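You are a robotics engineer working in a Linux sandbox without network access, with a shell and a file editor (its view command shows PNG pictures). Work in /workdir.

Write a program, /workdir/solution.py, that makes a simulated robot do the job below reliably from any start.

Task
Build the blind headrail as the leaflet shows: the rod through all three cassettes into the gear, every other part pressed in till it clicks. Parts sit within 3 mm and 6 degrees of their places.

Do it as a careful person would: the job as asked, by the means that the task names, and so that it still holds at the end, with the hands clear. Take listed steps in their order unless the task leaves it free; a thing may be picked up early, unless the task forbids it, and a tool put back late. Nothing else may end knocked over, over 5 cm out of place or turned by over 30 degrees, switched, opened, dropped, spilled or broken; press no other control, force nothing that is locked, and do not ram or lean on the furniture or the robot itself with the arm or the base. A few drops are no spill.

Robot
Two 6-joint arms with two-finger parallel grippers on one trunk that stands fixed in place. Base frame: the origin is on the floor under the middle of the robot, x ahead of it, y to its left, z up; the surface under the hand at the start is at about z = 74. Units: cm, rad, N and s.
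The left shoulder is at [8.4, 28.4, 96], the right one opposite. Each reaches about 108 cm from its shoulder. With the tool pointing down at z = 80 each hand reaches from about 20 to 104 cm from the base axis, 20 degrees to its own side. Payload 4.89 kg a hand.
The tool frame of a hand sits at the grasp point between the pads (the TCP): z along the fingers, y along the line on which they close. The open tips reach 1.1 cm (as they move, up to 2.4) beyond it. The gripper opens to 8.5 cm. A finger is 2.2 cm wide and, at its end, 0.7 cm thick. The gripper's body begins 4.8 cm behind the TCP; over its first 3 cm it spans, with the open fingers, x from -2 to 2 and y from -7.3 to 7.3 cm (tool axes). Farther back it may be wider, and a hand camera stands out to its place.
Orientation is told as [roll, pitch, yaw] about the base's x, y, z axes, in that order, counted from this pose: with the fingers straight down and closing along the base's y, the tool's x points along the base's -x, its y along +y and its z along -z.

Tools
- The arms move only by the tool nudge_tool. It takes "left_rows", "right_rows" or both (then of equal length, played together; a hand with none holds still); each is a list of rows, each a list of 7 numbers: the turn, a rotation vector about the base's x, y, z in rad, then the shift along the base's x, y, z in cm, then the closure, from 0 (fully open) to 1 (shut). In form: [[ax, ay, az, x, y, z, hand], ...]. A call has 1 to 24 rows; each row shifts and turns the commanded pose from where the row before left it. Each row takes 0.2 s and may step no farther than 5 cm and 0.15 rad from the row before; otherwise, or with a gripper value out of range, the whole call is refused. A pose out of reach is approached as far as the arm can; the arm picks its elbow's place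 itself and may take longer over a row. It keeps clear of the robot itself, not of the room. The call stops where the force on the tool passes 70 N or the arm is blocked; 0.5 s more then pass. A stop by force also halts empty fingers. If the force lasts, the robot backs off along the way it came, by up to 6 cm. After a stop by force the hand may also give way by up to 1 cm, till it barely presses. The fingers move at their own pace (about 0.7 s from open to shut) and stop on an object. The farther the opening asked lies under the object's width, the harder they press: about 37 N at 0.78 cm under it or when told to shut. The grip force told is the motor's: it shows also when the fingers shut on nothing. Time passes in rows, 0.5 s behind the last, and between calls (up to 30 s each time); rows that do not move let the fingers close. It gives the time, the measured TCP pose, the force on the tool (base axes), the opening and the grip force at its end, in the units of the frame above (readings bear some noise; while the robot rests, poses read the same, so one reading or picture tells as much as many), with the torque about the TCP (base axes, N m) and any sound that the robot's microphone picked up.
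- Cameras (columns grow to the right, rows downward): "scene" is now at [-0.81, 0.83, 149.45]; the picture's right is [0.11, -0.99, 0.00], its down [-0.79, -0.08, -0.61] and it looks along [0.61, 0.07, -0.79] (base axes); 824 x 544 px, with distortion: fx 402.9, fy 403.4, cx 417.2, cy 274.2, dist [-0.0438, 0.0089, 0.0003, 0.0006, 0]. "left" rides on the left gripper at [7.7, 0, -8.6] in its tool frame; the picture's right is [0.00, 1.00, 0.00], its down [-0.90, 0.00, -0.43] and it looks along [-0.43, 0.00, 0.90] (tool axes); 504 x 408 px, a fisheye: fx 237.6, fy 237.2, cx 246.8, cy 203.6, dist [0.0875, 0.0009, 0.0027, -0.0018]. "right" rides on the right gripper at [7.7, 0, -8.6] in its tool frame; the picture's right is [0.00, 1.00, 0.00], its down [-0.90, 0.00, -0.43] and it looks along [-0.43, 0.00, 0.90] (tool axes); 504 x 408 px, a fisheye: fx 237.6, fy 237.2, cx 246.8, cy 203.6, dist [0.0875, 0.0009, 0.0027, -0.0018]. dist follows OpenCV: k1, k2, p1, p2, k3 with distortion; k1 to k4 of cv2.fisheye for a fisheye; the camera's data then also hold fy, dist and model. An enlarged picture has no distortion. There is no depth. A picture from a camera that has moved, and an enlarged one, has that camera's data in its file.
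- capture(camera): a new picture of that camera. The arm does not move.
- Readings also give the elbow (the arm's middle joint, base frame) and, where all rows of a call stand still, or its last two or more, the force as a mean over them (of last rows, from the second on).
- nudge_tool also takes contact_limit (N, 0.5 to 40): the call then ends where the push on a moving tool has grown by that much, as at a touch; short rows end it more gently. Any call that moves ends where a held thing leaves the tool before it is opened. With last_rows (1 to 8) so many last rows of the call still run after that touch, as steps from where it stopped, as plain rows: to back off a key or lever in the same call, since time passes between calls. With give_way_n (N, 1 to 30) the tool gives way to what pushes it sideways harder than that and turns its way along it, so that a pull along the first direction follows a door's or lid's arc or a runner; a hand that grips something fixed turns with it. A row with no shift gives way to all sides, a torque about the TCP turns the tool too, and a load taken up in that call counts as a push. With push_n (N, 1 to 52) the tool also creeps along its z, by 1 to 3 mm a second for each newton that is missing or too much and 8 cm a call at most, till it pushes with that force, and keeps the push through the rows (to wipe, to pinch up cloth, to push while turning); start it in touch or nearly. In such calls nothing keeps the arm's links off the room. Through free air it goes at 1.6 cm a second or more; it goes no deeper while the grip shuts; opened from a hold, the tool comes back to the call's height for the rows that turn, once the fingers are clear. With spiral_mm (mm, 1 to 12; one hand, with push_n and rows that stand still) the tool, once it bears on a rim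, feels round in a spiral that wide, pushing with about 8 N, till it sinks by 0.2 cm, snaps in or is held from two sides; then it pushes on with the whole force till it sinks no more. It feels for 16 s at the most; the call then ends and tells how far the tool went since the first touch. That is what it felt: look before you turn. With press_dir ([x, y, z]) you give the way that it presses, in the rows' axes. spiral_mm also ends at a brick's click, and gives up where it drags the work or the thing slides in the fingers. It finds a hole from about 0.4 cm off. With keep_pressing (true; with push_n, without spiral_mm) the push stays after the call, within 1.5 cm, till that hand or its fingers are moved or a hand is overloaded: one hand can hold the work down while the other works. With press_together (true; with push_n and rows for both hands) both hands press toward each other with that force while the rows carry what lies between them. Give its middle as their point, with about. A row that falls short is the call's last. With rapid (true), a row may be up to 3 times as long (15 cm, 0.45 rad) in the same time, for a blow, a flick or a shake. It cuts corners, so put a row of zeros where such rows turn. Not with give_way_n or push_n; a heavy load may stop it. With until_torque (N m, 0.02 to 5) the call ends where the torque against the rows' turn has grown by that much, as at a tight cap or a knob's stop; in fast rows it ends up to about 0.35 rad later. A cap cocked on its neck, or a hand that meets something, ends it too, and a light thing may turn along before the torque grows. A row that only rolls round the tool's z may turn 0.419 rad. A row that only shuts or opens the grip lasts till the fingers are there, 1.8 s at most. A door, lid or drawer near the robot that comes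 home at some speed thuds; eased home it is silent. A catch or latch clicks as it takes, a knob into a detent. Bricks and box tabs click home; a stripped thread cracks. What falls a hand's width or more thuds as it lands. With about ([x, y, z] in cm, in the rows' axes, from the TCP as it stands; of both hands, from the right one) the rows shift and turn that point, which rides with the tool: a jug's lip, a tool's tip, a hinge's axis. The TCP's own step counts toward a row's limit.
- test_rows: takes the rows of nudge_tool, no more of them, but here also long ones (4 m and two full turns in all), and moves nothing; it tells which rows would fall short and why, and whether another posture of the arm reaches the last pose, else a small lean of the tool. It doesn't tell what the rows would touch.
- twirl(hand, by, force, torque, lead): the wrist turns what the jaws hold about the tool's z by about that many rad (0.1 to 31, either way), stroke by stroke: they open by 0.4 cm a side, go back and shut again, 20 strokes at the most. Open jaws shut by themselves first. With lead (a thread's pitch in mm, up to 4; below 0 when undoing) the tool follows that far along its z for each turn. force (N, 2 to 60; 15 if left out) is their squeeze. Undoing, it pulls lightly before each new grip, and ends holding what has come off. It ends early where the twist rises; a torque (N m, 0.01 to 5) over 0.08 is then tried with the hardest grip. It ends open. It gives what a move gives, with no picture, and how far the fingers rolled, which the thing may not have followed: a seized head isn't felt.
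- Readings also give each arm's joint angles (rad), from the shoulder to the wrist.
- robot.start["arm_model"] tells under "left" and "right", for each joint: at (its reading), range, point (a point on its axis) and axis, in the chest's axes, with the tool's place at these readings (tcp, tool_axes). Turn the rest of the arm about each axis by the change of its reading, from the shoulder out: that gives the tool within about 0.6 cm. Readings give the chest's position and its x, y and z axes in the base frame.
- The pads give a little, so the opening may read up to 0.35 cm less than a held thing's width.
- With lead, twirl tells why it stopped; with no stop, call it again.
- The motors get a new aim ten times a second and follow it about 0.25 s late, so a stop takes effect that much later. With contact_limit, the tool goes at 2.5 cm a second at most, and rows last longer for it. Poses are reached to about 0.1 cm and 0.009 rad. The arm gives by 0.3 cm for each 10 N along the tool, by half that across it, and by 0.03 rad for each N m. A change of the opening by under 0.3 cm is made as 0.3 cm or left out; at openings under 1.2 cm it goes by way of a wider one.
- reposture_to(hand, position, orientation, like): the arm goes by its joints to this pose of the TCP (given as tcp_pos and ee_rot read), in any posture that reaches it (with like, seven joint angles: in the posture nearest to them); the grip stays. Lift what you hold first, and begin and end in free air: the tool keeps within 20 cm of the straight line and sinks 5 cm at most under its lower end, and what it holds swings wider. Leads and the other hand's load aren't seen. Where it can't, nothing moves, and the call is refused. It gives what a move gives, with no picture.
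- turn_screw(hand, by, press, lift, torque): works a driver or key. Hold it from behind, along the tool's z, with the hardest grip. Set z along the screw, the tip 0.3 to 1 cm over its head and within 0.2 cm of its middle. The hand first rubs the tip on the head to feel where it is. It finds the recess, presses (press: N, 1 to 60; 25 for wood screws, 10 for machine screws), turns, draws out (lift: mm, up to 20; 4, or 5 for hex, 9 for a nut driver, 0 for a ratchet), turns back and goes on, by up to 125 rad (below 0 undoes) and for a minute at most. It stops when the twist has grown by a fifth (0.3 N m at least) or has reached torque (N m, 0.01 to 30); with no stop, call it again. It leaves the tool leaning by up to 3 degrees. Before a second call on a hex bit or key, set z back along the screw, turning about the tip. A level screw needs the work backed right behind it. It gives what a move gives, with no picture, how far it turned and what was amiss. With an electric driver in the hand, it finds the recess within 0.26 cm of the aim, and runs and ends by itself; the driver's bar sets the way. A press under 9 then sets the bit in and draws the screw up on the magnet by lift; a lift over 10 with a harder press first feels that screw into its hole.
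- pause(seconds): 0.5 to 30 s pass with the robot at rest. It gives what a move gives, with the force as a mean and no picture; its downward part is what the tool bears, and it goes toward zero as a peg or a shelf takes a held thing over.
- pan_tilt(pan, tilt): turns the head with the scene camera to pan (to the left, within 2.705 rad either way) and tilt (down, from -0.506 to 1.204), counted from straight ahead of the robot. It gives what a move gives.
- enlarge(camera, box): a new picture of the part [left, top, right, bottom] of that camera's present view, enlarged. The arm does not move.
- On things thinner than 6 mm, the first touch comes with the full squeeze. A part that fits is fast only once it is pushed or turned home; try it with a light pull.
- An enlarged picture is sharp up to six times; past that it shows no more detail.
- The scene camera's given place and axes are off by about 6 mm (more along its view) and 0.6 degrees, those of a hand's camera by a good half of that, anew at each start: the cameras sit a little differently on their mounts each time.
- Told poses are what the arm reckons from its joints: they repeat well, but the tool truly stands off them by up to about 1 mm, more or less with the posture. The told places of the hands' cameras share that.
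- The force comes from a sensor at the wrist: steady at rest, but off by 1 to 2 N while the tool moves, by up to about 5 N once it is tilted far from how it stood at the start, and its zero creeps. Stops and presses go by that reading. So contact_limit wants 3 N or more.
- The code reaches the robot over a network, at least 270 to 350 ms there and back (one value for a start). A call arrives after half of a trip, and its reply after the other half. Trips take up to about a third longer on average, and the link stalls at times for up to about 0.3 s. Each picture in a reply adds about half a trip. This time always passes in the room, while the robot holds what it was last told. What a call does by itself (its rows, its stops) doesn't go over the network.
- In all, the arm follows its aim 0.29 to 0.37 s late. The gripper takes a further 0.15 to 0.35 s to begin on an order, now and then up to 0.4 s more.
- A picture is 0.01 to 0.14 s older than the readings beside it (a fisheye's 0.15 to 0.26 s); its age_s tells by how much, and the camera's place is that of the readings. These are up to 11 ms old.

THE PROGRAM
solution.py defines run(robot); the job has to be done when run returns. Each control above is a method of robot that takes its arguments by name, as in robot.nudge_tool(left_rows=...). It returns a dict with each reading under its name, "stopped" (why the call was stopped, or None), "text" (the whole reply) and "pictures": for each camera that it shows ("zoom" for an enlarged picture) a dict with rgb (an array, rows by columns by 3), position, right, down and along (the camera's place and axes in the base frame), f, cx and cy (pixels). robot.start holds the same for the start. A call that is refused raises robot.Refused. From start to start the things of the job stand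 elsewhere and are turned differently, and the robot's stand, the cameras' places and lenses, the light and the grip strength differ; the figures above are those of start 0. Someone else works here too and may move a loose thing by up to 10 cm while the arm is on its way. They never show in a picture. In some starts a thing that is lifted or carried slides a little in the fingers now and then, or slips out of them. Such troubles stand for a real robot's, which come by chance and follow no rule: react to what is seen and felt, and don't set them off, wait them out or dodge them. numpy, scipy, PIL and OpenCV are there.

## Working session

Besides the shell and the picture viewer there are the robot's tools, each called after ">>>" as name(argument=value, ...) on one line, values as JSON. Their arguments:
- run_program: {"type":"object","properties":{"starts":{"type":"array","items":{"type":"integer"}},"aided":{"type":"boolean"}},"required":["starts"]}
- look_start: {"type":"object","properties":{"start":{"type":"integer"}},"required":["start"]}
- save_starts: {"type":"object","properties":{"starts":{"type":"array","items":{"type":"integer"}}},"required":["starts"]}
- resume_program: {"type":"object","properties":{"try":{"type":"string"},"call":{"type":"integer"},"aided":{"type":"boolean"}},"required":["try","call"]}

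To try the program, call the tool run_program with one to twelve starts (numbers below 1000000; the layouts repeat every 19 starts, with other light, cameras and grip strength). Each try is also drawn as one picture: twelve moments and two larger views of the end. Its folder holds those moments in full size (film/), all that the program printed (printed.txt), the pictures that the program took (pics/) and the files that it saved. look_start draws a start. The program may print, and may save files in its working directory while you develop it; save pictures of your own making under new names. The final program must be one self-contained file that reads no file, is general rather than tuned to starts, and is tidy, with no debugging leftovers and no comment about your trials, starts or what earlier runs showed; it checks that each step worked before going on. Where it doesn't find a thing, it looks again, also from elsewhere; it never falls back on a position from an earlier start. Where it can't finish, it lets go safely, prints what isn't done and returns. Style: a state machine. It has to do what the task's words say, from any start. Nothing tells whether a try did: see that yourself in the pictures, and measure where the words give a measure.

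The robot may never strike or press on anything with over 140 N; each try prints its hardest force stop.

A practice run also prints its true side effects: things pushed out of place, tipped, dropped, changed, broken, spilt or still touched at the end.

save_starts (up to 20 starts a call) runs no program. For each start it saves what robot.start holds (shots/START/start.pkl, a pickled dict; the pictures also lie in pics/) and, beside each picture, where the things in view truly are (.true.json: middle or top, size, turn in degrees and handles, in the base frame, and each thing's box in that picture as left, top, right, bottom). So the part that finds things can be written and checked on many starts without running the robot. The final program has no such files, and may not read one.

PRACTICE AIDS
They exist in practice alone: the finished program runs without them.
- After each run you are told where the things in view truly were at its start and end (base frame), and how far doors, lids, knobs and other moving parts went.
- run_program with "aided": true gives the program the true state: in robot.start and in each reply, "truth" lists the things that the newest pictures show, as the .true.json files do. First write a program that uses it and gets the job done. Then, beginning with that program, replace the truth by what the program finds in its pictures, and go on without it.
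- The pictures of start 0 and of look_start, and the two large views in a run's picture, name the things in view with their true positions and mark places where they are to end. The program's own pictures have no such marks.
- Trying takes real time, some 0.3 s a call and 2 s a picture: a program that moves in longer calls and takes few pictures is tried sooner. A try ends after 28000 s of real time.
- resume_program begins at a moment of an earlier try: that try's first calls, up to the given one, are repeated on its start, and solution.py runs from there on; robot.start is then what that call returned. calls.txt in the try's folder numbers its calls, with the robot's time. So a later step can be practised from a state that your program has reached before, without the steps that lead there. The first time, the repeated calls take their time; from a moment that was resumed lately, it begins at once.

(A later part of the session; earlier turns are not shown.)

```bash
cd /workdir && cat src/g_find.py
```

```text
# ----------------------------------------------------------------------------------------------
# Finding things in pictures.
# ----------------------------------------------------------------------------------------------

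LEVEL = np.array([1.0, 1.0, 0.03, 0.002, 0.002, 0.1])
LOOSE = np.array([1.0, 1.0, 0.6, 0.15, 0.15, 0.2])
ON_BOARD = np.array([0.5, 0.5, 0.08, 0.002, 0.002, 0.03])
IN_HAND = np.array([0.4, 0.1, 0.4, 0.005, 0.12, 0.005])


@dataclass(eq=False)
class Part:
    """A loose part. score: how well it was seen; sure: a hand's camera has told how it lies."""
    kind: Kind
    pose: np.ndarray
    score: float
    sure: bool = False

    @property
    def place(self):
        return self.pose[:3, 3]

    @property
    def up(self):
        """Its own axis that points upward."""
        return nearest_axis(self.pose[2, :3])


def outline(view, T, box, grow=0):
    """A mask of where a box shows in the view."""
    mask = np.zeros(view.rgb.shape[:2], np.uint8)
    hull = cv2.convexHull(np.clip(view.project(apply(T, corners(box))), -1e4, 1e4).astype(np.int32))
    cv2.fillConvexPoly(mask, hull, 1)
    if grow:
        cv2.polylines(mask, [hull], True, 1, int(2 * grow))
    return mask > 0


def find_board(view):
    centre = (56, 0, TABLE_HEIGHT + BOARD_THICKNESS)
    seeds = [pose(rot(Z, yaw), centre) for yaw in np.arange(-114, -65, 1.5)]
    score, T = search(view, BOARD, seeds, grid(np.zeros(3), (22, 24), 0.8), 0.8)[0]
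    T = refine([view], BOARD, T, [1, 1, 0.01, 1e-4, 1e-4, 0.03], (0.6, 0.4, 0.3))
    return T if score > 0.55 else None


def find_channel(view, rail, near, turn):
    """The rough pose of the channel, turned by up to so many degrees from near."""
    seeds = [turned(near, Z, yaw) for yaw in np.arange(-turn, turn + 1, 1.5)]
    score, T = search(view, rail, seeds, grid(np.zeros(3), (15, 25), 0.4), 0.4)[0]
    return refine([view], rail, T, LEVEL, (0.4, 0.3)) if score > 0.45 else None


def find_leaflet(view, board):
    behind = board @ pose(rot(Z, 90), (0, 28, -BOARD_THICKNESS))
    seeds = [turned(behind, Z, yaw) for yaw in np.arange(-40, 41, 2)]
    T = search(view, LEAFLET, seeds, grid(np.zeros(3), (16, 30), 0.7), 0.7)[0][1]
    return refine([view], LEAFLET, T, [1, 1, 0.2, 0.005, 0.1, 0.05], (1.0, 0.6, 0.4))


def shows_dots(view, T):
    """Whether both dark dots show on a clip at this pose, or else its top is turned away."""
    if angle(view.eye - T[:3, 3], T[:3, 2]) > 72:
        return True
    ring = np.array([rot(Z, a) @ (0.5 * X) for a in range(0, 360, 45)])
    spots = np.array([np.vstack([np.zeros(3), ring]) + (0, y, 0.83) for y in (-0.8, 0.8)])
    brightness = sample(view.smooth, view.project(apply(T, spots))).mean(2)
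    return (brightness[:, 0] < 0.92 * np.percentile(brightness[:, 1:], 20, axis=1)).all()


def looks_like(view, kind, T):
    """Whether the view has the kind's colours where a part at this pose would be."""
    inside = outline(view, T, (-0.8 * kind.half, 0.8 * kind.half))
    if inside.sum() < 20:
        return False
    if kind.colour in ("blue", "red"):
        return (view.colours[kind.colour][inside] > 0.2).mean() > 0.45
    if max((view.colours[c][inside] > 0.45).mean() for c in ("blue", "red")) > 0.3:
        return False
    if kind.colour == "grey":
        return shows_dots(view, T)
    around = outline(view, T, kind.box, 1.5 * view.scale(T[:3, 3])) & ~outline(view, T, kind.box)
    brightness = view.smooth.mean(2)
    return np.percentile(brightness[inside], 35) < 0.8 * np.percentile(brightness[around], 60)


def rim_gap(board, place):
    """How far a place is outside the board (inside: below 0), and the way outward."""
    local = apply(inv(board), place)[:2]
    axis = (np.abs(local) - BOARD_HALF).argmax()
    return abs(local[axis]) - BOARD_HALF[axis], board[:3, axis] * np.sign(local[axis])


def ground(board, place):
    return board[2, 3] - BOARD_THICKNESS * (rim_gap(board, place)[0] > 0)


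def resting_poses(kind, ups, place, board, yaw_step):
    """The ways in which a part may lie at a place: flat, or leaning over the board's rim."""
    gap, outward = rim_gap(board, place)
    slopes, level = [np.eye(3)], ground(board, place)
    if abs(gap) < 3.5:
        slopes += [rot(np.cross(Z, outward), lean) for lean in (12, 23)]
        level = board[2, 3] - BOARD_THICKNESS / 2
    poses = []
    for up in ups:
        R = standing_on(up)
        full = 180 if kind is PLUG or (kind.two_way and abs(up @ Z) > 0.9) else 360
        poses += [pose(slope @ rot(Z, yaw) @ R, [*place[:2], level + kind.drop(R)])
                  for slope in slopes for yaw in np.arange(0, full, yaw_step)]
    return poses


def distinct(found, count, degrees):
    """The first poses of a sorted list that differ in their turn."""
    kept = []
    for _, T in found:
        if len(kept) < count and all(turn_between(T, other) > degrees for other in kept):
            kept.append(T)
    return kept


def find_near(view, kind, ups, place, board, spread=None):
    """The poses of a part that best fit the view near a place, the best first."""
    seeds = resting_poses(kind, ups, place, board, 12)
    found = search(view, kind.shape, seeds, grid(np.zeros(3), 2.25, 0.25), 0.25)
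    if spread is None:
        spread = LOOSE if abs(rim_gap(board, place)[0]) < 3.5 else LEVEL
    poses = [refine([view], kind.shape, T, spread, (0.35, 0.25, 0.15, 0.1))
             for T in distinct([f for f in found[:40] if f[0] > 0.42], 6, 11)]
    poses = [T for T in poses if looks_like(view, kind, T)]
    if kind in (GEAR, CASSETTE):
        poses += [T @ pose(rot(X, 180)) for T in poses]
    return sorted(poses, key=lambda T: -merit([view], kind.shape, T))


def find_again(view, shape, T, reach, turn, spread):
    """The pose of a thing that should lie within reach (cm) and turn (degrees) of T."""
    seeds = [turned(T, Z, yaw) for yaw in np.linspace(-turn, turn, 7)]
    best = search(view, shape, seeds, grid(np.zeros(3), reach, reach / 10), reach / 10)[0][1]
    return max((refine([view], shape, start, spread) for start in (T, best)),
               key=lambda found: merit([view], shape, found))


def find_held(view, shape, T):
    """The pose of a held part, which may have slid and turned between the pads."""
    x, y, z = view.tool[:3, :3].T
    seeds = [turned(T, y, swing) for swing in range(-48, 49, 4)]
    shifts = grid(np.zeros(3), 1.8, 0.15)[:, :2] @ (x, z)
    starts = [T] + distinct(search(view, shape, seeds, shifts, 0.15), 5, 3)
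    poses = [refine([view], shape, start, IN_HAND, (0.3, 0.2, 0.12, 0.07), view.tool) for start in starts]
    merits = [merit([view], shape, found) for found in poses]
    if shape is PLUG.shape:
        red = view.colours["red"] > 0.15
        masks = [outline(view, found, PLUG.box) for found in poses]
        merits = [m + 200 * (red & mask).sum() / max((red | mask).sum(), 1) for m, mask in zip(merits, masks)]
    merits[0] += 3
    return poses[int(np.argmax(merits))]


def find_rail(view, rail, T):
    """The pose of the channel in a close view; None if it isn't near T."""
    marks = rail.crosswise()
    T = find_again(view, rail, T, 1.0, 2.4, ON_BOARD)
    starts = [shifted(T, along * T[:3, 0]) for along in np.arange(-1.2, 1.21, 0.1)]
    best = max(starts, key=lambda start: merit([view], marks, start))
    T = refine([view], rail, best, ON_BOARD, (0.15, 0.1, 0.06))
    return T if support([view], rail, T) > 0.45 and support([view], marks, T) > 0.3 else None


def floor_darkness(views, channel, end):
    """How much darker the channel's floor is at one end (-1 or 1) than farther in."""
    ratios = []
    for view in views:
        levels = []
        for x in (16.9, 14.9):
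            points = grid((end * x, 0, FLOOR_TOP), (0.6, 1.0), 0.1)
            free = ~hidden_by(apply(inv(channel), view.eye), points, CHANNEL.boxes)
            points = apply(channel, points[free])
            points = points[view.shows(points)]
            if len(points) > 40:
                levels.append(np.median(sample(view.smooth, view.project(points))) + 5)
        if len(levels) == 2:
            ratios.append(np.log(levels[1] / levels[0]))
    return float(np.median(ratios)) if ratios else 0.0


def label_evidence(views, T):
    """Above 0 if the views show lettering on top of a gear at this pose, below 0 if it is bare."""
    xs, ys = np.meshgrid(np.linspace(-1.25, -0.85, 5), np.linspace(-1.15, 1.15, 60), indexing="ij")
    points = apply(T, np.dstack([xs, ys, np.full_like(xs, 2.29)]))
    total = 0.0
    for view in views:
        if angle(view.eye - points[2, 30], T[:3, 2]) < 68 and view.shows(points[2]).all():
            rows = sample(view.smooth, view.project(points)).mean(2)
            ripple = np.std(rows - cv2.blur(rows, (15, 1))) / (rows.mean() + 10)
            total += np.clip(400 * (ripple - 0.07), -25, 25)
    return total


def chamfer_evidence(views, T):
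    """Above 0 if the plug's lower end at this pose is the one that shows cut corners."""
    _, y, z = PLUG.half
    cut = [(x, side * (y - c), end * (z - PLUG_CHAMFER + c)) for x in (-0.9, 0.9)
           for side in (-1, 1) for end in (-1, 1) for c in (0, PLUG_CHAMFER)]
    redness = {-1: [], 1: []}
    for view, end in itertools.product(views, redness):
        hull = cv2.convexHull(view.project(apply(T, cut)).astype(np.float32))
        edge = apply(T, [(x, side * (y - 0.03), end * (z - 0.03))
                         for x in np.linspace(-0.87, 0.87, 12) for side in (-1, 1)])
        red = view.colours["red"]
        full = np.median(red[outline(view, T, PLUG.box)])
        for uv in view.project(edge[view.shows(edge)]):
            if cv2.pointPolygonTest(hull, tuple(map(float, uv)), True) < -0.035 * view.scale(T[:3, 3]):
                redness[end].append(np.clip(sample(red, uv[None])[0] / full, 0, 1))
    if min(map(len, redness.values())) < 3:
        return 0.0
    return 100 * float(np.mean(redness[1]) - np.mean(redness[-1]))


def way_up(views, kind, T):
    """The pose or its upside-down double, whichever the views show, and how sure that is."""
    if kind is CLIP:
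        return T, np.inf
    flipped = T @ pose(rot(X, 180))
    if kind is PLUG:
        lead = chamfer_evidence(views, T)
    else:
        lead = merit(views, kind.shape, T) - merit(views, kind.shape, flipped)
    if kind is GEAR:
        lead += label_evidence(views, T) - label_evidence(views, flipped)
    return (T if lead >= 0 else flipped), abs(lead)


def peaks(image, blur, apart, floor):
    """Pixels, some way apart, that cover all places where the blurred picture is above floor."""
    image = cv2.GaussianBlur(image.astype(np.float32), (0, 0), blur)
    found = []
    while image.max() > floor:
        found.append(np.array(cv2.minMaxLoc(image)[3]))
        cv2.circle(image, tuple(map(int, found[-1])), int(apart), 0, -1)
    return found


def hints(view, height, masked):
    """Where a view suggests a part: (colour, place) each. masked: (pose, box) of known things."""
    scale = view.scale(view.on_plane(view.centre, height))
    free = np.ones(view.rgb.shape[:2], bool)
    for T, box in masked:
        free &= ~outline(view, T, box, 0.25 * scale)
    found = []
    for colour in ("blue", "red"):
        mask = view.colours[colour] > 0.25
        found += [(colour, uv) for uv in peaks(mask & free, scale, 3 * scale, 0.5)]
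        mask = cv2.erode((view.colours[colour] > 0.45).astype(np.uint8), np.ones((5, 5)))
        free &= cv2.dilate(mask, np.ones((13, 13))) == 0
    brightness = np.log(view.smooth.mean(2) + 8)
    filled = cv2.morphologyEx(brightness, cv2.MORPH_CLOSE, np.ones((int(7.5 * scale),) * 2))
    dark = np.minimum(filled - brightness, 0.6) * free
    found += [("dark", uv) for uv in peaks(dark, 1.2 * scale, 4 * scale, 0.2)]
    maps = np.maximum(view.edge_maps(2) - 0.35, 0)[:, :-1, :-1]
    maps = [cv2.GaussianBlur(m * cv2.resize(free.astype(np.float32), m.shape[::-1]), (0, 0), 0.6 * scale)
            for m in maps]
    crossing = np.sort(maps, axis=0)[:-3].sum(0)
    found += [("grey", 2 * uv) for uv in peaks(crossing, 0.2 * scale, 1.3 * scale, 0.035)]
    return [(colour, view.on_plane(uv, height)) for colour, uv in found]


def best_view(views, place):
    """The view that has the place farthest from its border."""
    def inside(view):
        uv = view.project(place)
        return np.minimum(uv, view.size - uv).min() / view.scale(place)

    return max(views, key=inside)


def still_there(views, part):
    view, shape = best_view(views, part.place), part.kind.shape
    T = refine([view], shape, part.pose, [0.3, 0.3, 0.1, 0.03, 0.03, 0.05], (0.35, 0.25, 0.15))
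    return (distance(T, part.pose) < 0.6 and support([view], shape, T) > 0.5
            and looks_like(view, part.kind, T))


def find_parts(views, board, masked, kinds, any_side):
    """All loose parts of these kinds that the views show, the clearest first."""
    found, tried = [], []
    for view in views:
        for (colour, place), kind in itertools.product(hints(view, board[2, 3] + 1, masked), kinds):
            if (colour != kind.colour or not on_table(board, place)
                    or any(k is kind and np.linalg.norm(place - p) < 1.0 for k, p in tried)):
                continue
            tried.append((kind, place))
            best = best_view(views, place)
            ups = kind.ups if any_side or kind is not CLIP else kind.ups[:1]
            found += [Part(kind, T, support([best], kind.shape, T))
                      for T in find_near(best, kind, ups, place, board)[:1]]
    parts = []
    for part in sorted(found, key=lambda p: -p.score):
        if part.score > 0.5 and not any(overlap(part, other) for other in parts):
            parts.append(part)
    return parts


def on_table(board, place):
    x, y, _ = apply(inv(board), place)
    return abs(x) < 63 and -21 < y < 50


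def overlap(a, b):
    return min(box_distance(p.place, q.pose, q.kind.box) - 0.8 * p.kind.half.min()
               for p, q in ((a, b), (b, a))) < 0


def find_rod(views, board):
    """The pose of the rod, from the brass that the views show; None if there is too little."""
    height = board[2, 3] + 1.4
    points = []
    for view in views:
        rows, columns = np.nonzero(view.colours["brass"][::2, ::2] > 0.3)
        points.append(view.on_plane(2.0 * np.column_stack([columns, rows]), height)[:, :2])
    points = np.unique(np.round(np.vstack(points) / 0.25), axis=0) * 0.25
    if len(points) < 40:
        return None
    best = None
    for yaw in np.arange(-90, 90, 1.0):
        along, across = (points @ rot(Z, yaw)[:2, :2]).T
        counts, bounds = np.histogram(across, np.arange(across.min(), across.max() + 1, 0.3))
        counts = np.convolve(counts, [1, 1, 1], "same")
        if best is None or counts.max() > best[0]:
            middle = bounds[counts.argmax()] + 0.15
            best = counts.max(), yaw, middle, np.sort(along[np.abs(across - middle) < 0.6])
    _, yaw, middle, along = best
    covered = np.searchsorted(along, along + 2 * ROD_HALF_LENGTH + 0.5) - np.arange(len(along))
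    along = along[covered.argmax():][:covered.max()]
    if along[-1] - along[0] < 20:
        return None
    T = pose(rot(Z, yaw), rot(Z, yaw) @ [(along[0] + along[-1]) / 2, middle, height])
    return refine(views, ROD, T, [1, 0.3, 0.03, 0.002, 0.002, 0.02], (0.5, 0.3, 0.2), T)


def slide_rod(view, T, reach):
    """The rod's pose moved along its axis to where the view shows its brass and its edges."""
    step = 0.05
    spare = round(reach / step)
    xs = (np.arange(-spare, round(2 * ROD_HALF_LENGTH / step) + spare) + 0.5) * step - ROD_HALF_LENGTH
    points = apply(T, np.outer(xs, X))
    side = unit(np.cross(T[:3, 0], view.eye - T[:3, 3]))
    uv = view.project(points + np.linspace(-0.55, 0.55, 23)[:, None, None] * side)
    brass = np.sort(sample(view.colours["brass"], uv[5:-5]), axis=0)[-3]
    brightness = np.log(sample(view.smooth, uv).mean(2) + 8)
    glare = brightness[9:-9].max(0) - np.maximum(brightness[0], brightness[-1])
    votes = view.shows(points) * np.clip(np.maximum(brass - 0.2, glare - 0.5), -0.1, 0.1)
    sums = np.convolve(votes, np.ones(len(xs) - 2 * spare), "valid")
    shifts = np.arange(-spare, spare + 1)
    return shifted(T, shifts[(sums - 0.01 * np.abs(shifts)).argmax()] * step * T[:3, 0])


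def find_held_rod(own, scene, T):
    """The pose of the held rod, which may have slid and swung between the pads."""
    x, y, z = own.tool[:3, :3].T
    grip = own.tool[:3, 3] + 2.0 * z
    seeds = [pose(None, grip) @ pose(rot(y, swing)) @ pose(None, -grip) @ T for swing in np.arange(-15, 15.1, 0.5)]
    start = search(scene, ROD, seeds, np.outer(np.arange(-1.0, 1.01, 0.1), z), 0.1)[0][1]
    spread = [0.2, 0.08, 0.2, 0.002, 0.02, 0.003]
    poses = [refine([own, scene], ROD, slide_rod(scene, first, 5.0), spread, (0.25, 0.15, 0.1), own.tool)
             for first in (T, start)]
    return max(poses, key=lambda found: merit([scene], ROD, found))
```

```bash
cd /workdir && cat src/f_arm.py src/e_hand.py
```

```text
class Trouble(Exception):
    """A step didn't go as planned."""


def enlarge(robot, name, lens, camera, points):
    """Enlarges the box that the points take in a camera's plain picture."""
    q = apply(inv(camera), points)
    q[:, 2] = np.maximum(q[:, 2], 1.0)
    matrix = np.array([[lens["f"], 0, lens["cx"]], [0, lens.get("fy", lens["f"]), lens["cy"]], [0, 0, 1]])
    project = cv2.fisheye.projectPoints if lens.get("model") == "fisheye" else cv2.projectPoints
    distortion = np.array(lens.get("dist", np.zeros(4)), float)
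    uv = project(q[None], np.zeros(3), np.zeros(3), matrix, distortion)[0].reshape(-1, 2)
    size = np.array(np.shape(lens["rgb"])[1::-1])
    low = np.clip(uv.min(0), 0, size - 40)
    high = np.clip(uv.max(0), low + 40, size)
    return robot.enlarge(camera=name, box=[int(v) for v in (*low, *high)])["pictures"]["zoom"]


class Head:
    """The scene camera."""

    def __init__(self, robot):
        self.robot, self.lens, self.correction = robot, None, np.eye(4)

    def turn_to(self, pan, tilt):
        self.robot.pan_tilt(pan=pan, tilt=tilt)
        self.lens = self.robot.capture(camera="scene")["pictures"]["scene"]

    def look(self, points):
        picture = enlarge(self.robot, "scene", self.lens, camera_pose(self.lens), points)
        return View(picture, self.correction)

    def overview(self):
        rows, columns = np.shape(self.lens["rgb"])[:2]
        reply = self.robot.enlarge(camera="scene", box=[40, 0, columns - 40, rows - 44])
        return View(reply["pictures"]["zoom"], self.correction)

    def tiles(self, board):
        """Close views that together cover the board and the table round it."""
        return [self.look(apply(board, corners(((x0, y0, -0.9), (x1, y1, 3.1)))))
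                for y0, y1 in ((-21, 9), (3, 38)) for x0, x1 in ((15, 58), (-21, 21), (-58, -15))]


class Arm:
    """One arm with its hand and camera. aim is the pose that it was last told to take."""

    def __init__(self, robot, name):
        self.robot, self.name = robot, name
        start = robot.start
        self.linkage = Linkage(start["arm_model"][name], np.array(start["chest position"]))
        self.read(start)
        self.aim = self.pose
        self.asked_opening = self.opening
        self.lens = start["pictures"][name]
        self.mount = inv(self.pose) @ camera_pose(self.lens)
        self.correction = np.eye(4)
        self.home = pose(DOWN, (42, np.copysign(47, self.linkage.base[1]), 104))
        self.load = np.zeros((0, 4))
        self.clicked = False

    def read(self, reply):
        R = Rotation.from_euler("xyz", reply[self.name + "_ee_rot"]).as_matrix() @ DOWN
        self.pose = pose(R, reply[self.name + "_tcp_pos"])
        self.opening = reply[self.name + "_grip_width"]
        self.force = np.array(reply[self.name + "_wrist_force"])

    def rows(self, poses):
        closure = float(np.clip(1 - self.asked_opening / FULL_OPENING, 0, 1))
        return [[*map(float, rotvec(B @ inv(A))), *map(float, B[:3, 3] - A[:3, 3]), closure]
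                for A, B in zip([self.aim] + poses, poses)]

    def follow(self, poses, **options):
        """Goes through the poses, one a row. Returns why it stopped early, or None."""
        for first in range(0, len(poses), 24):
            start, chunk = self.aim, poses[first:first + 24]
            reply = self.robot.nudge_tool(**{self.name + "_rows": self.rows(chunk)}, **options)
            self.read(reply)
            heard = reply["text"].lower().partition("heard")[2]
            self.clicked |= "snap" in heard or "click" in heard
            self.aim = chunk[-1]
            give = 1.6 + 0.05 * np.linalg.norm(self.force)
            astray = distance(self.pose, self.aim) > give or turn_between(self.pose, self.aim) > 6
            if reply["stopped"] or astray:
                self.aim = self.pose
                if "row's line" in (reply["stopped"] or "") and turn_between(start, chunk[-1]) < 1e-3:
                    way = unit(chunk[-1][:3, 3] - start[:3, 3])
                    self.aim = shifted(start, way * (way @ (self.pose - start)[:3, 3]))
                return reply["stopped"] or "it fell short"
        return None

    def move(self, goal, step=1.5, **options):
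        """Goes straight to a pose, by step cm a row."""
        poses = between(self.aim, goal, shift=step, turn=min(0.1, 0.1 * step))
        return self.follow(poses + [goal], **options)

    def go(self, goal, step=1.5):
        """Like move, through what should be free air."""
        stopped = self.move(goal, step)
        if stopped and "left the tool" in stopped and not len(self.load):
            stopped = self.move(goal, step)
        if stopped:
            raise Trouble(f"the {self.name} hand was stopped: {stopped}")

    def steer(self, goal, step=0.15, limit=4, point=np.zeros(3)):
        """A careful move that brings a point of the tool frame exactly. True if it met something.

        The arm doesn't make very small turns, so those are made up for by a shift."""
        self.aim = shifted(self.aim, 0.6 * (self.pose - self.aim)[:3, 3])
        if turn_between(self.pose, goal) < 0.5:
            goal = pose(self.aim[:3, :3], apply(goal, point) - self.pose[:3, :3] @ point)
        else:
            self.aim = self.aim @ twist([0, 0, 0, *rotvec(inv(self.aim) @ self.pose) / 2])
        return self.move(goal, step, contact_limit=limit) is not None

    def press(self, lowest, most):
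        """Comes down to a touch and presses ever harder: till a click, so many N or this height."""
        rest = self.force
        self.move(shifted(self.aim, (lowest - self.aim[2, 3]) * Z), 0.15, contact_limit=5)
        for _ in range(30):
            push = self.force - rest
            if self.clicked or push[2] > most or self.pose[2, 3] < lowest:
                break
            step = 0.012 * push * (1, 1, 0) - 0.25 * Z
            self.follow([shifted(self.aim, share * step) for share in (0.5, 1, 1)])
        self.move(shifted(self.aim, (self.pose - self.aim)[2, 3] * Z), 0.5)

    def set_opening(self, opening):
        if abs(opening - self.asked_opening) > 0.05:
            self.asked_opening = opening
            self.follow([self.aim] * 3)

    def carry(self, box, hold):
        """Notes the room that a held thing takes; hold is its pose in the tool frame."""
        self.load = placed(hold, spheres_in(box, 0.9, 0.1))

    def let_go(self, opening):
        self.set_opening(min(opening, FULL_OPENING))
        self.load = np.zeros((0, 4))

    def room(self, T, obstacles, opening=None):
        """The gap that the arm leaves at a pose, as it is or with an empty hand so far open."""
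        posture = self.linkage.posture(T)
        if posture is None:
            return -np.inf
        if opening is None:
            spheres = np.vstack([hand_spheres(round(self.opening, 1)), self.load])
        else:
            spheres = hand_spheres(round(opening, 1))
        return min(clearance(posture[1], obstacles), clearance(placed(T, spheres), obstacles))

    def can_follow(self, poses, obstacles, gap):
        postures = [self.linkage.posture(T) for T in poses]
        if any(p is None for p in postures):
            return False
        if np.abs(np.diff([p[0] for p in postures])).max(initial=0) > 90:
            return False
        return all(self.room(T, obstacles) >= gap for T in poses)

    def accepts(self, poses):
        """Asks the robot whether it would keep clear of itself."""
        picks = np.unique(np.linspace(0, len(poses) - 1, min(len(poses), 24)).round().astype(int))
        try:
            reply = self.robot.test_rows(**{self.name + "_rows": self.rows([poses[i] for i in picks])})
        except self.robot.Refused:
            return False
        return "would fall short" not in reply["text"]

    def route(self, goal, obstacles, then=()):
        """A clear way to the goal, as one pose a row, or None. The poses of then must work too."""
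        start = self.aim
        gap = min(1.5, self.room(goal, obstacles) - 0.1, self.room(start, obstacles) - 0.1)
        if not np.isfinite(gap):
            return None
        stride = np.clip(2 * gap + 0.7, 1.5, 3.5)
        hub = self.linkage.base * (1, 0.35, 1) + (46, 0, 0)
        ways = [[]]
        for height in max(start[2, 3], goal[2, 3]) + np.array([0, 3, 7, 14]):
            a, b = (shifted(T, (height - T[2, 3]) * Z) for T in (start, goal))
            ways += [[a, b], [a, pose(goal[:3, :3], a[:3, 3]), b], [a, pose(start[:3, :3], b[:3, 3]), b],
                     [a] + [pose(T[:3, :3], [*hub[:2], height]) for T in (start, goal)] + [b]]
        refusals = 0
        for way, long_way in itertools.product(ways, (False, True)):
            stops = [start] + way + [goal]
            legs = [between(A, B, long_way and turn_between(A, B) > 1, stride, 0.125)
                    for A, B in zip(stops, stops[1:]) if not np.allclose(A, B)]
            poses = [T for leg in legs for T in leg + leg[-1:]] or [goal]
            if refusals < 8 and self.can_follow([start] + poses, obstacles, gap):
                if self.accepts(poses + list(then)):
                    return poses
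                refusals += 1
        return None

    def travel(self, goal, obstacles, then=()):
        """Goes to the goal by a clear way. False if there is none."""
        poses = self.route(goal, obstacles, then)
        if poses is None:
            return False
        stopped = self.follow(poses)
        if stopped:
            raise Trouble(f"the {self.name} hand was stopped on its way: {stopped}")
        self.aim = pose(self.aim[:3, :3], (self.aim[:3, 3] + self.pose[:3, 3]) / 2)
        return True

    def vantage(self, target, yaw, lean, away):
        """The pose from which the camera looks at a point, from so far away."""
        R = tool_rotation(yaw, lean)
        return pose(R, target - R @ apply(self.mount, away * Z))

    def look(self, points):
        """An enlarged picture of the part of the view that holds the points."""
        picture = enlarge(self.robot, self.name, self.lens, self.pose @ self.mount, points)
        view = View(picture, self.correction)
        view.tool = view.told @ inv(self.mount)
        view.blinds.append((view.tool, hand_blind(self.opening)))
        return view



# ----------------------------------------------------------------------------------------------
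# The hand and the arm: what room they take and which poses they reach.
# ----------------------------------------------------------------------------------------------

DOWN = np.diag([-1.0, 1.0, -1.0])
FULL_OPENING = 8.5
PAD_HALF_WIDTH, PAD_THICKNESS, PAD_LENGTH = 1.1, 0.66, 3.75


def tip_reach(opening):
    """How far the fingertips stand beyond the TCP."""
    return float(np.sqrt(5.715 ** 2 - (opening / 2 - 0.6) ** 2) - 3.28)


def finger_boxes(opening):
    """Pads, their backings and the links, as boxes in the tool frame."""
    tip, y = tip_reach(opening), opening / 2
    one_side = [((-PAD_HALF_WIDTH, y, tip - PAD_LENGTH), (PAD_HALF_WIDTH, y + PAD_THICKNESS, tip)),
                ((-0.8, y + 0.5, tip - 4.2), (0.8, y + 1.3, tip - 0.65)),
                ((-1.8, y, tip - 6.0), (1.8, y + 3.0, tip - 3.9))]
    return one_side + [((a[0], -b[1], a[2]), (b[0], -a[1], b[2])) for a, b in one_side]


def hand_blind(opening):
    """Boxes in the tool frame that cover what the hand hides from its own camera."""
    boxes = finger_boxes(opening) + [((-2.1, -7.5, -9.0), (2.1, 7.5, -4.5))]
    return [(np.subtract(low, 0.12), np.add(high, 0.12)) for low, high in boxes]


def spheres_in(box, spacing, radius):
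    axes = [np.linspace(a, b, int(np.ceil((b - a) / spacing)) + 1) for a, b in zip(*box)]
    points = np.array(list(itertools.product(*axes)))
    return np.column_stack([points, np.full(len(points), radius)])


@functools.lru_cache(maxsize=None)
def hand_spheres(opening):
    """Spheres (x, y, z, r) in the tool frame that cover the hand, with room to spare."""
    parts = [spheres_in(box, (0.7, 0.8, 1.5)[k % 3], (0.0, 0.05, 0.5)[k % 3])
             for k, box in enumerate(finger_boxes(opening))]
    parts += [spheres_in(((-0.6, -5.9, -7.5), (0.6, 5.9, -6.2)), 1.5, 2.0),
              spheres_in(((0, 0, -14.0), (0, 0, -10.5)), 1.5, 4.8),
              spheres_in(((-4.6, -0.8, -11.4), (-4.6, 0.8, -9.1)), 1.2, 1.9),
              spheres_in(((5.0, 0, -11.5), (6.5, 0, -11.5)), 1.5, 1.8),
              np.array([[8.2, 0, -10.0, 2.9]])]
    return np.vstack(parts)


def placed(T, spheres):
    return np.column_stack([apply(T, spheres[:, :3]), spheres[:, 3]])


@dataclass
class Obstacle:
    pose: np.ndarray
    box: tuple
    margin: float = 0.0


def clearance(spheres, obstacles, enough=3.0):
    """The least gap between spheres and obstacles, up to enough."""
    middle = spheres[:, :3].mean(0)
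    extent = (np.linalg.norm(spheres[:, :3] - middle, axis=1) + spheres[:, 3]).max()
    gap = enough
    for o in obstacles:
        if box_distance(middle, o.pose, o.box) - extent - o.margin < gap:
            gaps = box_distance(spheres[:, :3], o.pose, o.box) - spheres[:, 3]
            gap = min(gap, gaps.min() - o.margin)
    return gap


def tool_rotation(yaw, lean=0.0):
    """Fingers down, turned by yaw; lean (degrees) tips the hand toward its camera's side."""
    return rot(Z, yaw) @ rot(Y, -lean) @ DOWN


def between(A, B, long_way=False, shift=2.0, turn=0.1):
    """Poses from A (left out) to B: the lean and the turn about the vertical change evenly."""
    leans, yaws = [], []
    for T in (A, B):
        lean = aligning(-Z, T[:3, 2])
        leans.append(rotvec(lean))
        yaws.append(heading(-(lean.T @ T[:3, 0])))
    spin = (yaws[1] - yaws[0] + 180) % 360 - 180
    if long_way:
        spin -= np.copysign(360, spin)
    amount = np.hypot(np.radians(spin), np.linalg.norm(leans[1] - leans[0]))
    n = int(max(np.linalg.norm(B[:3, 3] - A[:3, 3]) / shift, amount / turn)) + 1
    return [pose(cv2.Rodrigues(leans[0] + t * (leans[1] - leans[0]))[0]
                 @ tool_rotation(yaws[0] + t * spin), A[:3, 3] + t * (B[:3, 3] - A[:3, 3]))
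            for t in np.arange(1, n + 1) / n]


class Linkage:
    """Closed-form kinematics of an arm in the posture (elbow up) that it starts in."""

    def __init__(self, model, chest):
        point, axis = np.array(model["point"]) + chest, np.array(model["axis"])
        tcp, side = np.array(model["tcp"]) + chest, axis[1]
        self.base = np.array([*point[0, :2], point[1, 2]])
        wrist = point[5] + axis[5] * ((point[6] - point[5]) @ axis[5])
        self.offset = (wrist - self.base) @ side
        self.upper, self.fore = (np.linalg.norm(np.cross(point[j] - point[i], side))
                                 for i, j in ((1, 3), (3, 4)))
        self.link = np.linalg.norm(wrist - point[5])
        self.tool = np.linalg.norm(tcp - wrist)
        self.roll_limit = np.degrees(min(np.abs(model["range"][6]))) - 3

    def posture(self, T):
        """The wrist's roll (degrees) and spheres round forearm and wrist; None if out of reach."""
        z = T[:3, 2]
        wrist = T[:3, 3] - self.tool * z
        flat = (wrist - self.base)[:2]
        if np.linalg.norm(flat) < 24:
            return None
        pan = heading(flat) - np.degrees(np.arcsin(self.offset / np.linalg.norm(flat)))
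        out, side = rot(Z, pan)[:, :2].T
        link = unit(np.cross(z, side))
        knuckle = wrist - self.link * link
        u, v = (knuckle - self.base) @ out, knuckle[2] - self.base[2]
        span = np.hypot(u, v)
        roll = np.degrees(np.arctan2(np.cross(-link, T[:3, 0]) @ z, -link @ T[:3, 0]))
        if (not 23 < span < self.upper + self.fore - 1.5 or abs(z @ side) > 0.93
                or abs(roll) > self.roll_limit or link @ out < 0.3):
            return None
        rise = np.arctan2(v, u) + np.arccos((self.upper ** 2 + span ** 2 - self.fore ** 2)
                                            / (2 * self.upper * span))
        elbow = self.base + self.upper * (np.cos(rise) * out + np.sin(rise) * Z)
        forearm_end = knuckle - self.offset * side
        inward = np.sign(self.offset) * side
        bones = [(elbow, forearm_end, 9), (forearm_end - 2 * inward, knuckle, 5),
                 (knuckle - 2 * link, wrist, 4), (wrist - 3 * z, wrist + 7 * z, 4)]
        points = np.vstack([np.linspace(a, b, n) for a, b, n in bones])
        return roll, np.column_stack([points, np.full(len(points), 5.8)])
```

```bash
cd /workdir && cat src/c_view.py src/d_models.py
```

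```text
# ----------------------------------------------------------------------------------------------
# Pictures, and fitting a shape's edges to them.
# ----------------------------------------------------------------------------------------------

DIRECTIONS = 8


def camera_pose(picture):
    axes = np.column_stack([picture[k] for k in ("right", "down", "along")])
    return pose(Rotation.from_matrix(axes).as_matrix(), picture["position"])


def sample(image, uv):
    uv = uv.astype(np.float32)
    flat = uv.reshape(-1, uv.shape[-2], 2)
    values = cv2.remap(image, flat[..., 0], flat[..., 1], cv2.INTER_LINEAR)
    return values.reshape(uv.shape[:-1] + image.shape[2:])


class View:
    """An enlarged (pinhole) picture. blinds are (pose, boxes) of things that hide others."""

    def __init__(self, picture, correction, blinds=()):
        self.rgb = np.asarray(picture["rgb"])[..., :3]
        self.told = camera_pose(picture)
        self.pose = self.told @ correction
        self.f = picture["f"]
        self.centre = np.array([picture["cx"], picture["cy"]]) - 0.5
        self.size = np.array(self.rgb.shape[1::-1])
        self.blinds = list(blinds)
        self.smooth = cv2.GaussianBlur(self.rgb.astype(np.float32), (0, 0), 1.1)
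        level = np.sqrt(cv2.GaussianBlur(self.smooth.mean(2), (0, 0), 8) + 10)[..., None]
        self.gradient = [cv2.Sobel(self.smooth, cv2.CV_32F, *d) / level for d in ((1, 0), (0, 1))]
        self.noise = max(float(np.median(np.linalg.norm(self.gradient[0], axis=2))), 0.35)
        self.maps = {}

    @property
    def eye(self):
        return self.pose[:3, 3]

    def project(self, points, camera=None):
        q = apply(inv(self.pose if camera is None else camera), points)
        return self.centre + self.f * q[..., :2] / np.maximum(q[..., 2:], 1e-3)

    def rays(self, uv):
        xy = (np.asarray(uv, float) - self.centre) / self.f
        return np.concatenate([xy, np.ones_like(xy[..., :1])], -1) @ self.pose[:3, :3].T

    def on_plane(self, uv, z):
        rays = self.rays(uv)
        return self.eye + rays * ((z - self.eye[2]) / rays[..., 2:])

    def scale(self, point):
        """Pixels per cm at a point."""
        return self.f / max((point - self.eye) @ self.pose[:3, 2], 1.0)

    def shows(self, points, border=3):
        uv = self.project(points)
        free = ((uv > border) & (uv < self.size - 1 - border)).all(-1)
        for T, boxes in self.blinds:
            free &= ~hidden_by(apply(inv(T), self.eye), apply(inv(T), points), boxes, 0.0)
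        return free

    def edges(self, shape, T, border=3):
        """The visible edge points of a shape: own coordinates, pixels and normals in the picture."""
        points, tangents = shape.seen_from(apply(inv(T), self.eye))
        free = self.shows(apply(T, points), border)
        points, tangents = points[free], tangents[free]
        uv = self.project(apply(T, points))
        along = unit(self.project(apply(T, points + 0.02 * tangents)) - uv)
        return points, uv, along[:, ::-1] * (1, -1)

    def contrast(self, uv, normals, offsets):
        """How strong an edge of the right direction is, in units of the noise, beside each point."""
        along = normals[:, ::-1] * (1, -1)
        line = uv[:, None] + offsets[None, :, None] * normals[:, None]
        gx, gy = (sum(sample(g, line + step * along[:, None]) for step in (-2.5, 0, 2.5))
                  for g in self.gradient)
        right, wrong = (np.linalg.norm(gx * d[:, None, :1] + gy * d[:, None, 1:], axis=2)
                        for d in (normals, along))
        return np.maximum(right - 1.5 * np.maximum(wrong - 3 * self.noise, 0), 0) / (3 * self.noise)

    def edge_maps(self, shrink):
        """For each of the edge directions, a smaller picture of where such an edge is near."""
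        if shrink not in self.maps:
            small = cv2.GaussianBlur(self.rgb.astype(np.float32), (0, 0), 0.8 * shrink)
            small = np.sqrt(cv2.resize(small, None, fx=1 / shrink, fy=1 / shrink) + 10)
            gx, gy = (cv2.Sobel(small, cv2.CV_32F, *d) for d in ((1, 0), (0, 1)))
            across = [np.linalg.norm(float(np.cos(a)) * gx + float(np.sin(a)) * gy, axis=2)
                      for a in np.arange(DIRECTIONS) * np.pi / DIRECTIONS]
            noise = max(float(np.median(across[0])), 0.1)
            disc = cv2.getStructuringElement(cv2.MORPH_ELLIPSE, (3, 3))
            maps = []
            for k, c in enumerate(across):
                pure = (c ** 2 / (c ** 2 + across[k - DIRECTIONS // 2] ** 2 + 1e-9)) ** 4
                sharp = np.maximum(c - 0.8 * cv2.GaussianBlur(c, (0, 0), 3), 0) / noise
                maps.append(cv2.GaussianBlur(cv2.dilate(evidence(sharp) * pure, disc), (0, 0), 0.8))
            self.maps[shrink] = np.pad(maps, ((0, 0), (0, 1), (0, 1)), constant_values=0.2)
        return self.maps[shrink]

    def colours(self):
        """Pictures of how strongly each point has a colour, against the picture's usual tint."""
        logs = np.log(self.smooth + 8)
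        logs -= np.median((logs - logs.mean(2, keepdims=True))[::4, ::4], axis=(0, 1))
        r, g, b = np.moveaxis(logs, 2, 0)
        yellow = 2 * g - r - b
        return {"blue": np.minimum(b - r - 0.1, 1.5 * (b - g)),
                "red": r - np.maximum(g, b) - np.maximum(g - b, 0),
                "brass": np.minimum(yellow - cv2.blur(yellow, (31, 31)) + 0.2, g - b - 0.05)}


@dataclass
class Matches:
    """Edge points of a shape, and the lines on which a view shows them."""
    view: View
    points: np.ndarray
    uv: np.ndarray
    normals: np.ndarray
    weights: np.ndarray

    def misses(self, T, camera=None):
        return ((self.view.project(apply(T, self.points), camera) - self.uv) * self.normals).sum(1)


def evidence(contrast):
    """From 0 for noise to 1 for a clear edge."""
    return contrast ** 2 / (contrast ** 2 + 9.0)


def match(view, shape, T, reach):
    """Finds for each edge point the best edge within reach (cm)."""
    points, uv, normals = view.edges(shape, T)
    if len(points) < 4:
        return None
    half = int(np.clip(reach * view.scale(apply(T, points.mean(0))), 2, 30)) + 1
    offsets = np.arange(-half, half + 1.0)
    contrast = view.contrast(uv, normals, offsets)
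    inner = contrast[:, 1:-1]
    peaks = (inner >= contrast[:, :-2]) & (inner > contrast[:, 2:])
    merit = peaks * evidence(inner) * inner ** 0.2 * np.exp(-0.9 * (offsets[1:-1] / half) ** 2)
    rows, best = np.arange(len(uv)), merit.argmax(1)
    a, b, c = (contrast[rows, best + k] for k in range(3))
    found = offsets[best + 1] + np.clip((a - c) / np.minimum(2 * (a - 2 * b + c), -1e-6), -0.5, 0.5)
    return Matches(view, points, uv + found[:, None] * normals, normals,
                   evidence(b) * peaks[rows, best])


def refine(views, shape, T, spread, reaches=(0.4, 0.25, 0.15, 0.08), frame=None):
    """Fits a pose. spread: how far it may go along (cm) and about (rad) the axes of frame."""
    axes = np.eye(3) if frame is None else frame[:3, :3]
    spread = np.asarray(spread, float)

    def moved(v):
        v = v * spread
        return pose(cv2.Rodrigues(axes @ v[3:])[0] @ T[:3, :3], T[:3, 3] + axes @ v[:3])

    v = np.zeros(6)
    for reach in reaches:
        found = [m for m in (match(view, shape, moved(v), reach) for view in views) if m]
        if not found:
            break
        soft = np.concatenate([np.full(len(m.uv), max(0.7, reach * m.view.scale(T[:3, 3]) / 4))
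                               for m in found])
        weights = np.concatenate([m.weights for m in found]) / soft ** 2 / 4

        def misses(v):
            at = moved(v)
            return np.concatenate([m.misses(at) for m in found])

        now = misses(v)
        slope = np.column_stack([(misses(v + 1e-2 * e) - now) / 1e-2 for e in np.eye(6)])
        step = np.zeros(6)
        for _ in range(4):
            w = weights / (1 + ((now + slope @ step) / soft) ** 2) ** 2
            step = -np.linalg.solve((slope.T * w) @ slope + np.eye(6), (slope.T * w) @ now + v)
        v = v + step
    return moved(v)


def edge_evidence(views, shape, T):
    """For each visible edge point of the shape, how clearly the views show an edge there."""
    values = [np.zeros(0)]
    for view in views:
        points, uv, normals = view.edges(shape, T)
        if len(uv) >= 4:
            step = max(1.0, 0.03 * view.scale(apply(T, points.mean(0))))
            contrast = view.contrast(uv, normals, step * np.array([-1.0, 0, 1, -2, 2, -4, 4]))
            on, near, beside = contrast[:, :3].max(1), contrast[:, 3:5].max(1), contrast[:, 5:].min(1)
            values.append(evidence(np.maximum(on - beside, 0)) * (on >= 0.7 * near))
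    return np.concatenate(values)


def support(views, shape, T):
    """The share of the shape's visible edge points that lie on an edge in the views."""
    values = edge_evidence(views, shape, T)
    return float(values.sum() / (len(values) + 10))


def merit(views, shape, T):
    """How much of the views a pose explains, less what it claims in vain."""
    return float((edge_evidence(views, shape, T) - 0.4).sum())


def grid(centre, half, step):
    """Level points round a centre, up to half (one value, or one for x and one for y) away."""
    xs, ys = (np.arange(-round(h / step), round(h / step) + 1) * step for h in np.broadcast_to(half, 2))
    return np.array([(x, y, 0) for x in xs for y in ys]) + centre


def search(view, shape, seeds, shifts, step):
    """Tries each seed pose at each shift (step cm apart). Gives (score, pose) a seed, best first."""
    scale = view.scale(view.on_plane(view.size / 2, seeds[0][2, 3]))
    shrink = int(np.clip(round(scale * step / 2.2), 1, 8))
    maps = view.edge_maps(shrink)
    limit = np.array(maps.shape[:0:-1]) - 1
    to_camera = inv(view.pose)
    moves = (shifts @ to_camera[:3, :3].T).astype(np.float32)
    beyond = np.abs(shifts).max() * scale
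    found = []
    for T in seeds:
        points, _, normals = view.edges(shape, T, -beyond)
        every = len(points) // 100 + 1
        points, normals = points[::every], normals[::every]
        bins = np.rint(np.arctan2(normals[:, 1], normals[:, 0]) * DIRECTIONS / np.pi).astype(int)
        q = apply(to_camera @ T, points).astype(np.float32)
        gain = np.float32(view.f / shrink) / np.maximum(moves[:, 2:] + q[:, 2], 1)
        u, v = (np.clip((moves[:, k:k + 1] + q[:, k]) * gain + np.float32((view.centre[k] + 0.5) / shrink + 1),
                        0, limit[k] + 1).astype(np.int32) - 1 for k in (0, 1))
        scores = maps[bins % DIRECTIONS, v, u].sum(1) / (len(points) + 5)
        found.append((float(scores.max()), shifted(T, shifts[scores.argmax()])))
    return sorted(found, key=lambda item: -item[0])


def adjust(views, things, spread, reaches):
    """Fits a camera's error together with the poses of things: (shape, pose, spread) each.

    Gives the camera's correction and the poses; the views are corrected too."""
    first = inv(views[0].told) @ views[0].pose
    scale = np.concatenate([spread] + [s for _, _, s in things])

    def unpack(v):
        steps = [twist(step) for step in (v * scale).reshape(-1, 6)]
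        return first @ steps[0], [T @ step for (_, T, _), step in zip(things, steps[1:])]

    v = np.zeros(len(scale))
    for reach, slack in reaches:
        correction, poses = unpack(v)
        found = []
        for view, (k, (shape, _, _)) in itertools.product(views, enumerate(things)):
            view.pose, T = view.told @ correction, poses[k]
            if slack:
                shifts = grid(np.zeros(3), slack, reach)
                T = refine([view], shape, search(view, shape, [T], shifts, reach)[0][1],
                           [0.3, 0.3, 0.3, 0.01, 0.01, 0.01], (reach, reach))
            found += [(k, m) for m in [match(view, shape, T, reach)] if m]

        def misses(v):
            correction, poses = unpack(v)
            return np.concatenate([m.misses(poses[k], m.view.told @ correction) * np.sqrt(m.weights)
                                   for k, m in found] + [v, v])

        v = least_squares(misses, v, loss="soft_l1", max_nfev=30).x
    correction, poses = unpack(v)
    for view in views:
        view.pose = view.told @ correction
    return correction, poses


# ----------------------------------------------------------------------------------------------
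# The things of the job. The channel's frame: origin under its middle, x from the gear's end to
# the plug's end, z up. A part's frame: origin in its middle, axes as when it is mounted.
# ----------------------------------------------------------------------------------------------

TABLE_HEIGHT, BOARD_THICKNESS = 74.0, 0.9
BOARD_HALF = np.array([43.0, 16.0])
ROD_RESTS = [((x - 0.5, -11.7, 0), (x + 0.5, -7.3, 1.2)) for x in (-15.0, 9.0)]
CHANNEL_HALF_LENGTH, CHANNEL_HALF_WIDTH = 18.0, 1.695
WALL_THICKNESS, WALL_TOP, FLOOR_TOP = 0.228, 3.15, 0.25
GEAR_SEAT, CASSETTE_SEATS, PLUG_SEAT, CLIP_SEATS = -17.75, (-11.2, 0.0, 11.2), 16.9, (-5.6, 5.6)
ROD_HALF_LENGTH, ROD_HALF_WIDTH, ROD_HEIGHT = 16.6, 0.25, 1.95
LEAFLET_SIZE, LEAFLET_LEAN = (42.0, 29.7), 27.0
PLUG_CHAMFER = 0.13


def board_shape():
    """The frame of the board: origin on top of its middle, x along it."""
    shape = Shape(0.6)
    for rim in (0.0, 0.8):
        shape.rectangle((0, 0, 0), Z, (BOARD_HALF[0] - rim) * X, (BOARD_HALF[1] - rim) * Y)
    return shape


def leaflet_shape():
    """The frame of the leaflet: origin on the table under its lower edge, x to its back."""
    shape = Shape(1.0)
    lean = rot(Y, LEAFLET_LEAN)
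    up = lean @ Z * LEAFLET_SIZE[1] / 2
    shape.rectangle(up, lean @ -X, LEAFLET_SIZE[0] / 2 * Y, up)
    return shape


def channel_shape():
    shape = Shape(0.2)
    end, outer = CHANNEL_HALF_LENGTH, CHANNEL_HALF_WIDTH
    inner = outer - WALL_THICKNESS
    shape.box((-end, -outer, 0), (end, outer, FLOOR_TOP), edges=False)
    for side in (-1, 1):
        low, high = sorted((side * inner, side * outer))
        shape.box((-end, low, 0), (end, high, WALL_TOP), edges=False)
        for y in (low, high):
            for a, b in ((-end, -7.2), (-4.0, 4.0), (7.2, end)):
                shape.line((a, y, WALL_TOP), (b, y, WALL_TOP), Z)
            for x in (-end, end):
                shape.line((x, y, 0.5), (x, y, WALL_TOP - 0.2), np.sign(x) * X)
        for x in (-end, end):
            shape.add([(x, y, WALL_TOP) for y in np.linspace(low, high, 5)[1:-1]], Y, Z, Z)
        for seat, way, face in itertools.product(CLIP_SEATS, (-1, 1), (-1, 1)):
            at = (seat + way, (low + high) / 2 + face * WALL_THICKNESS / 2)
            shape.add([(*at, WALL_TOP - down) for down in (0.12, 0.24, 0.36)], Z, face * Y, face * Y)
        shape.line((side * end, -1.2, FLOOR_TOP), (side * end, 1.2, FLOOR_TOP), Z)
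        shape.line((side * end, -1.5, 0), (side * end, 1.5, 0), side * X)
    for x in CASSETTE_SEATS:
        shape.circle((x, 0, FLOOR_TOP), Z, 0.39, 24)
    return shape


def rod_shape():
    shape = Shape(0.3)
    half = np.array([ROD_HALF_LENGTH, ROD_HALF_WIDTH, ROD_HALF_WIDTH])
    shape.box(-half, half)
    for end in (-1, 1):
        ends = Shape(0.06)
        ends.rectangle(end * half * X, end * X, half * Y, half * Z)
        ends.samples[:, 9:12] = np.round(ends.samples[:, :3] / half * (0, 0.55, 0.55))
        shape.samples = np.vstack([shape.samples, ends.samples])
    return shape


def gear_shape():
    shape = Shape()
    shape.box((-0.25, -1.4, -2.3), (1.75, 1.4, 2.3))
    shape.box((-1.72, -1.68, -2.28), (-0.36, 1.68, 2.28), radius=0.3)
    shape.circle((-1.78, 0, -0.6), -X, 1.1, 36)
    shape.rectangle((1.75, 0, -0.6), X, 0.5 * Y, 0.5 * Z)
    return shape


def cassette_shape():
    shape = Shape()
    shape.box((-2.6, -1.4, -2.1), (2.6, 1.4, 2.1))
    shape.rectangle((0, 0, 2.1), Z, 1.85 * X, 1.04 * Y)
    for end in (-1, 1):
        shape.rectangle((2.6 * end, 0, -0.4), end * X, 0.47 * Y, 0.47 * Z)
    return shape


def plug_shape():
    shape = Shape(0.15)
    shape.box((-0.87, -1.365, -2.17), (0.87, 1.365, 2.17))
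    return shape


def clip_shape():
    shape = Shape(0.15)
    shape.box((-1, -1.975, 0.6), (1, 1.975, 0.8), edges=False)
    shape.rectangle((0, 0, 0.79), Z, 0.97 * X, 1.915 * Y)
    for side in (-1, 1):
        low, high = sorted((side * 1.75, side * 1.96))
        shape.box((-1, low, -0.8), (1, high, 0.6), edges=False)
        shape.circle((0, 0.8 * side, 0.83), Z, 0.235, 14)
        shape.line((-1, 1.96 * side, -0.8), (1, 1.96 * side, -0.8), side * Y, -Z)
        shape.line((side, -1.7, 0.62), (side, 1.7, 0.62), side * X, -Z)
        for end in (-1, 1):
            shape.line((end, 1.96 * side, -0.8), (end, 1.96 * side, 0.6), side * Y, end * X)
            shape.line((end, 1.75 * side, -0.3), (end, 1.75 * side, 0.6), -side * Y, end * X)
    return shape


@dataclass(eq=False)
class Kind:
    """A kind of part. ups: which way is up, in its own axes, where it lies on a level top."""
    name: str
    shape: Shape
    half: np.ndarray
    colour: str
    ups: tuple
    seat_height: float
    two_way: bool = True
    grip_width: float = 2.8
    grip_depth: float = 1.05
    grip_shift: float = 0.0
    entry_shift: float = 0.0
    tight: bool = False
    press_opening: float = 0.0
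    view_yaws: tuple = (45, 135, 225, 315)

    @property
    def box(self):
        return -self.half, self.half

    def drop(self, R):
        """How far its lowest point is under its middle, when it is turned by R."""
        return -min((corners(box) @ R[2]).min() for box in self.shape.solid)

    def twins(self, T):
        """The poses that can't be told from T."""
        return [T, T @ pose(rot(Z, 180))] if self.two_way else [T]


GEAR = Kind("gear", gear_shape(), np.array([1.77, 1.68, 2.3]), "dark",
            (rot(Z, 7.6) @ Y, rot(Z, -7.6) @ -Y, Z, -Z, X, -X), 2.55,
            two_way=False, grip_shift=1.1, entry_shift=-0.25)
CASSETTE = Kind("cassette", cassette_shape(), np.array([2.6, 1.4, 2.1]), "blue", (Y, Z, -Z, X), 2.35,
                press_opening=2.0)
PLUG = Kind("plug", plug_shape(), np.array([0.9, 1.4, 2.2]), "red", (X, Y, Z), 2.45, entry_shift=0.08, tight=True)
CLIP = Kind("clip", clip_shape(), np.array([1.0, 1.975, 0.8]), "grey", (Z, -Z, X, Y), 2.55,
            grip_width=3.95, grip_depth=1.2)
KINDS = (GEAR, CASSETTE, PLUG, CLIP)
BOARD, LEAFLET, CHANNEL, ROD = board_shape(), leaflet_shape(), channel_shape(), rod_shape()
```

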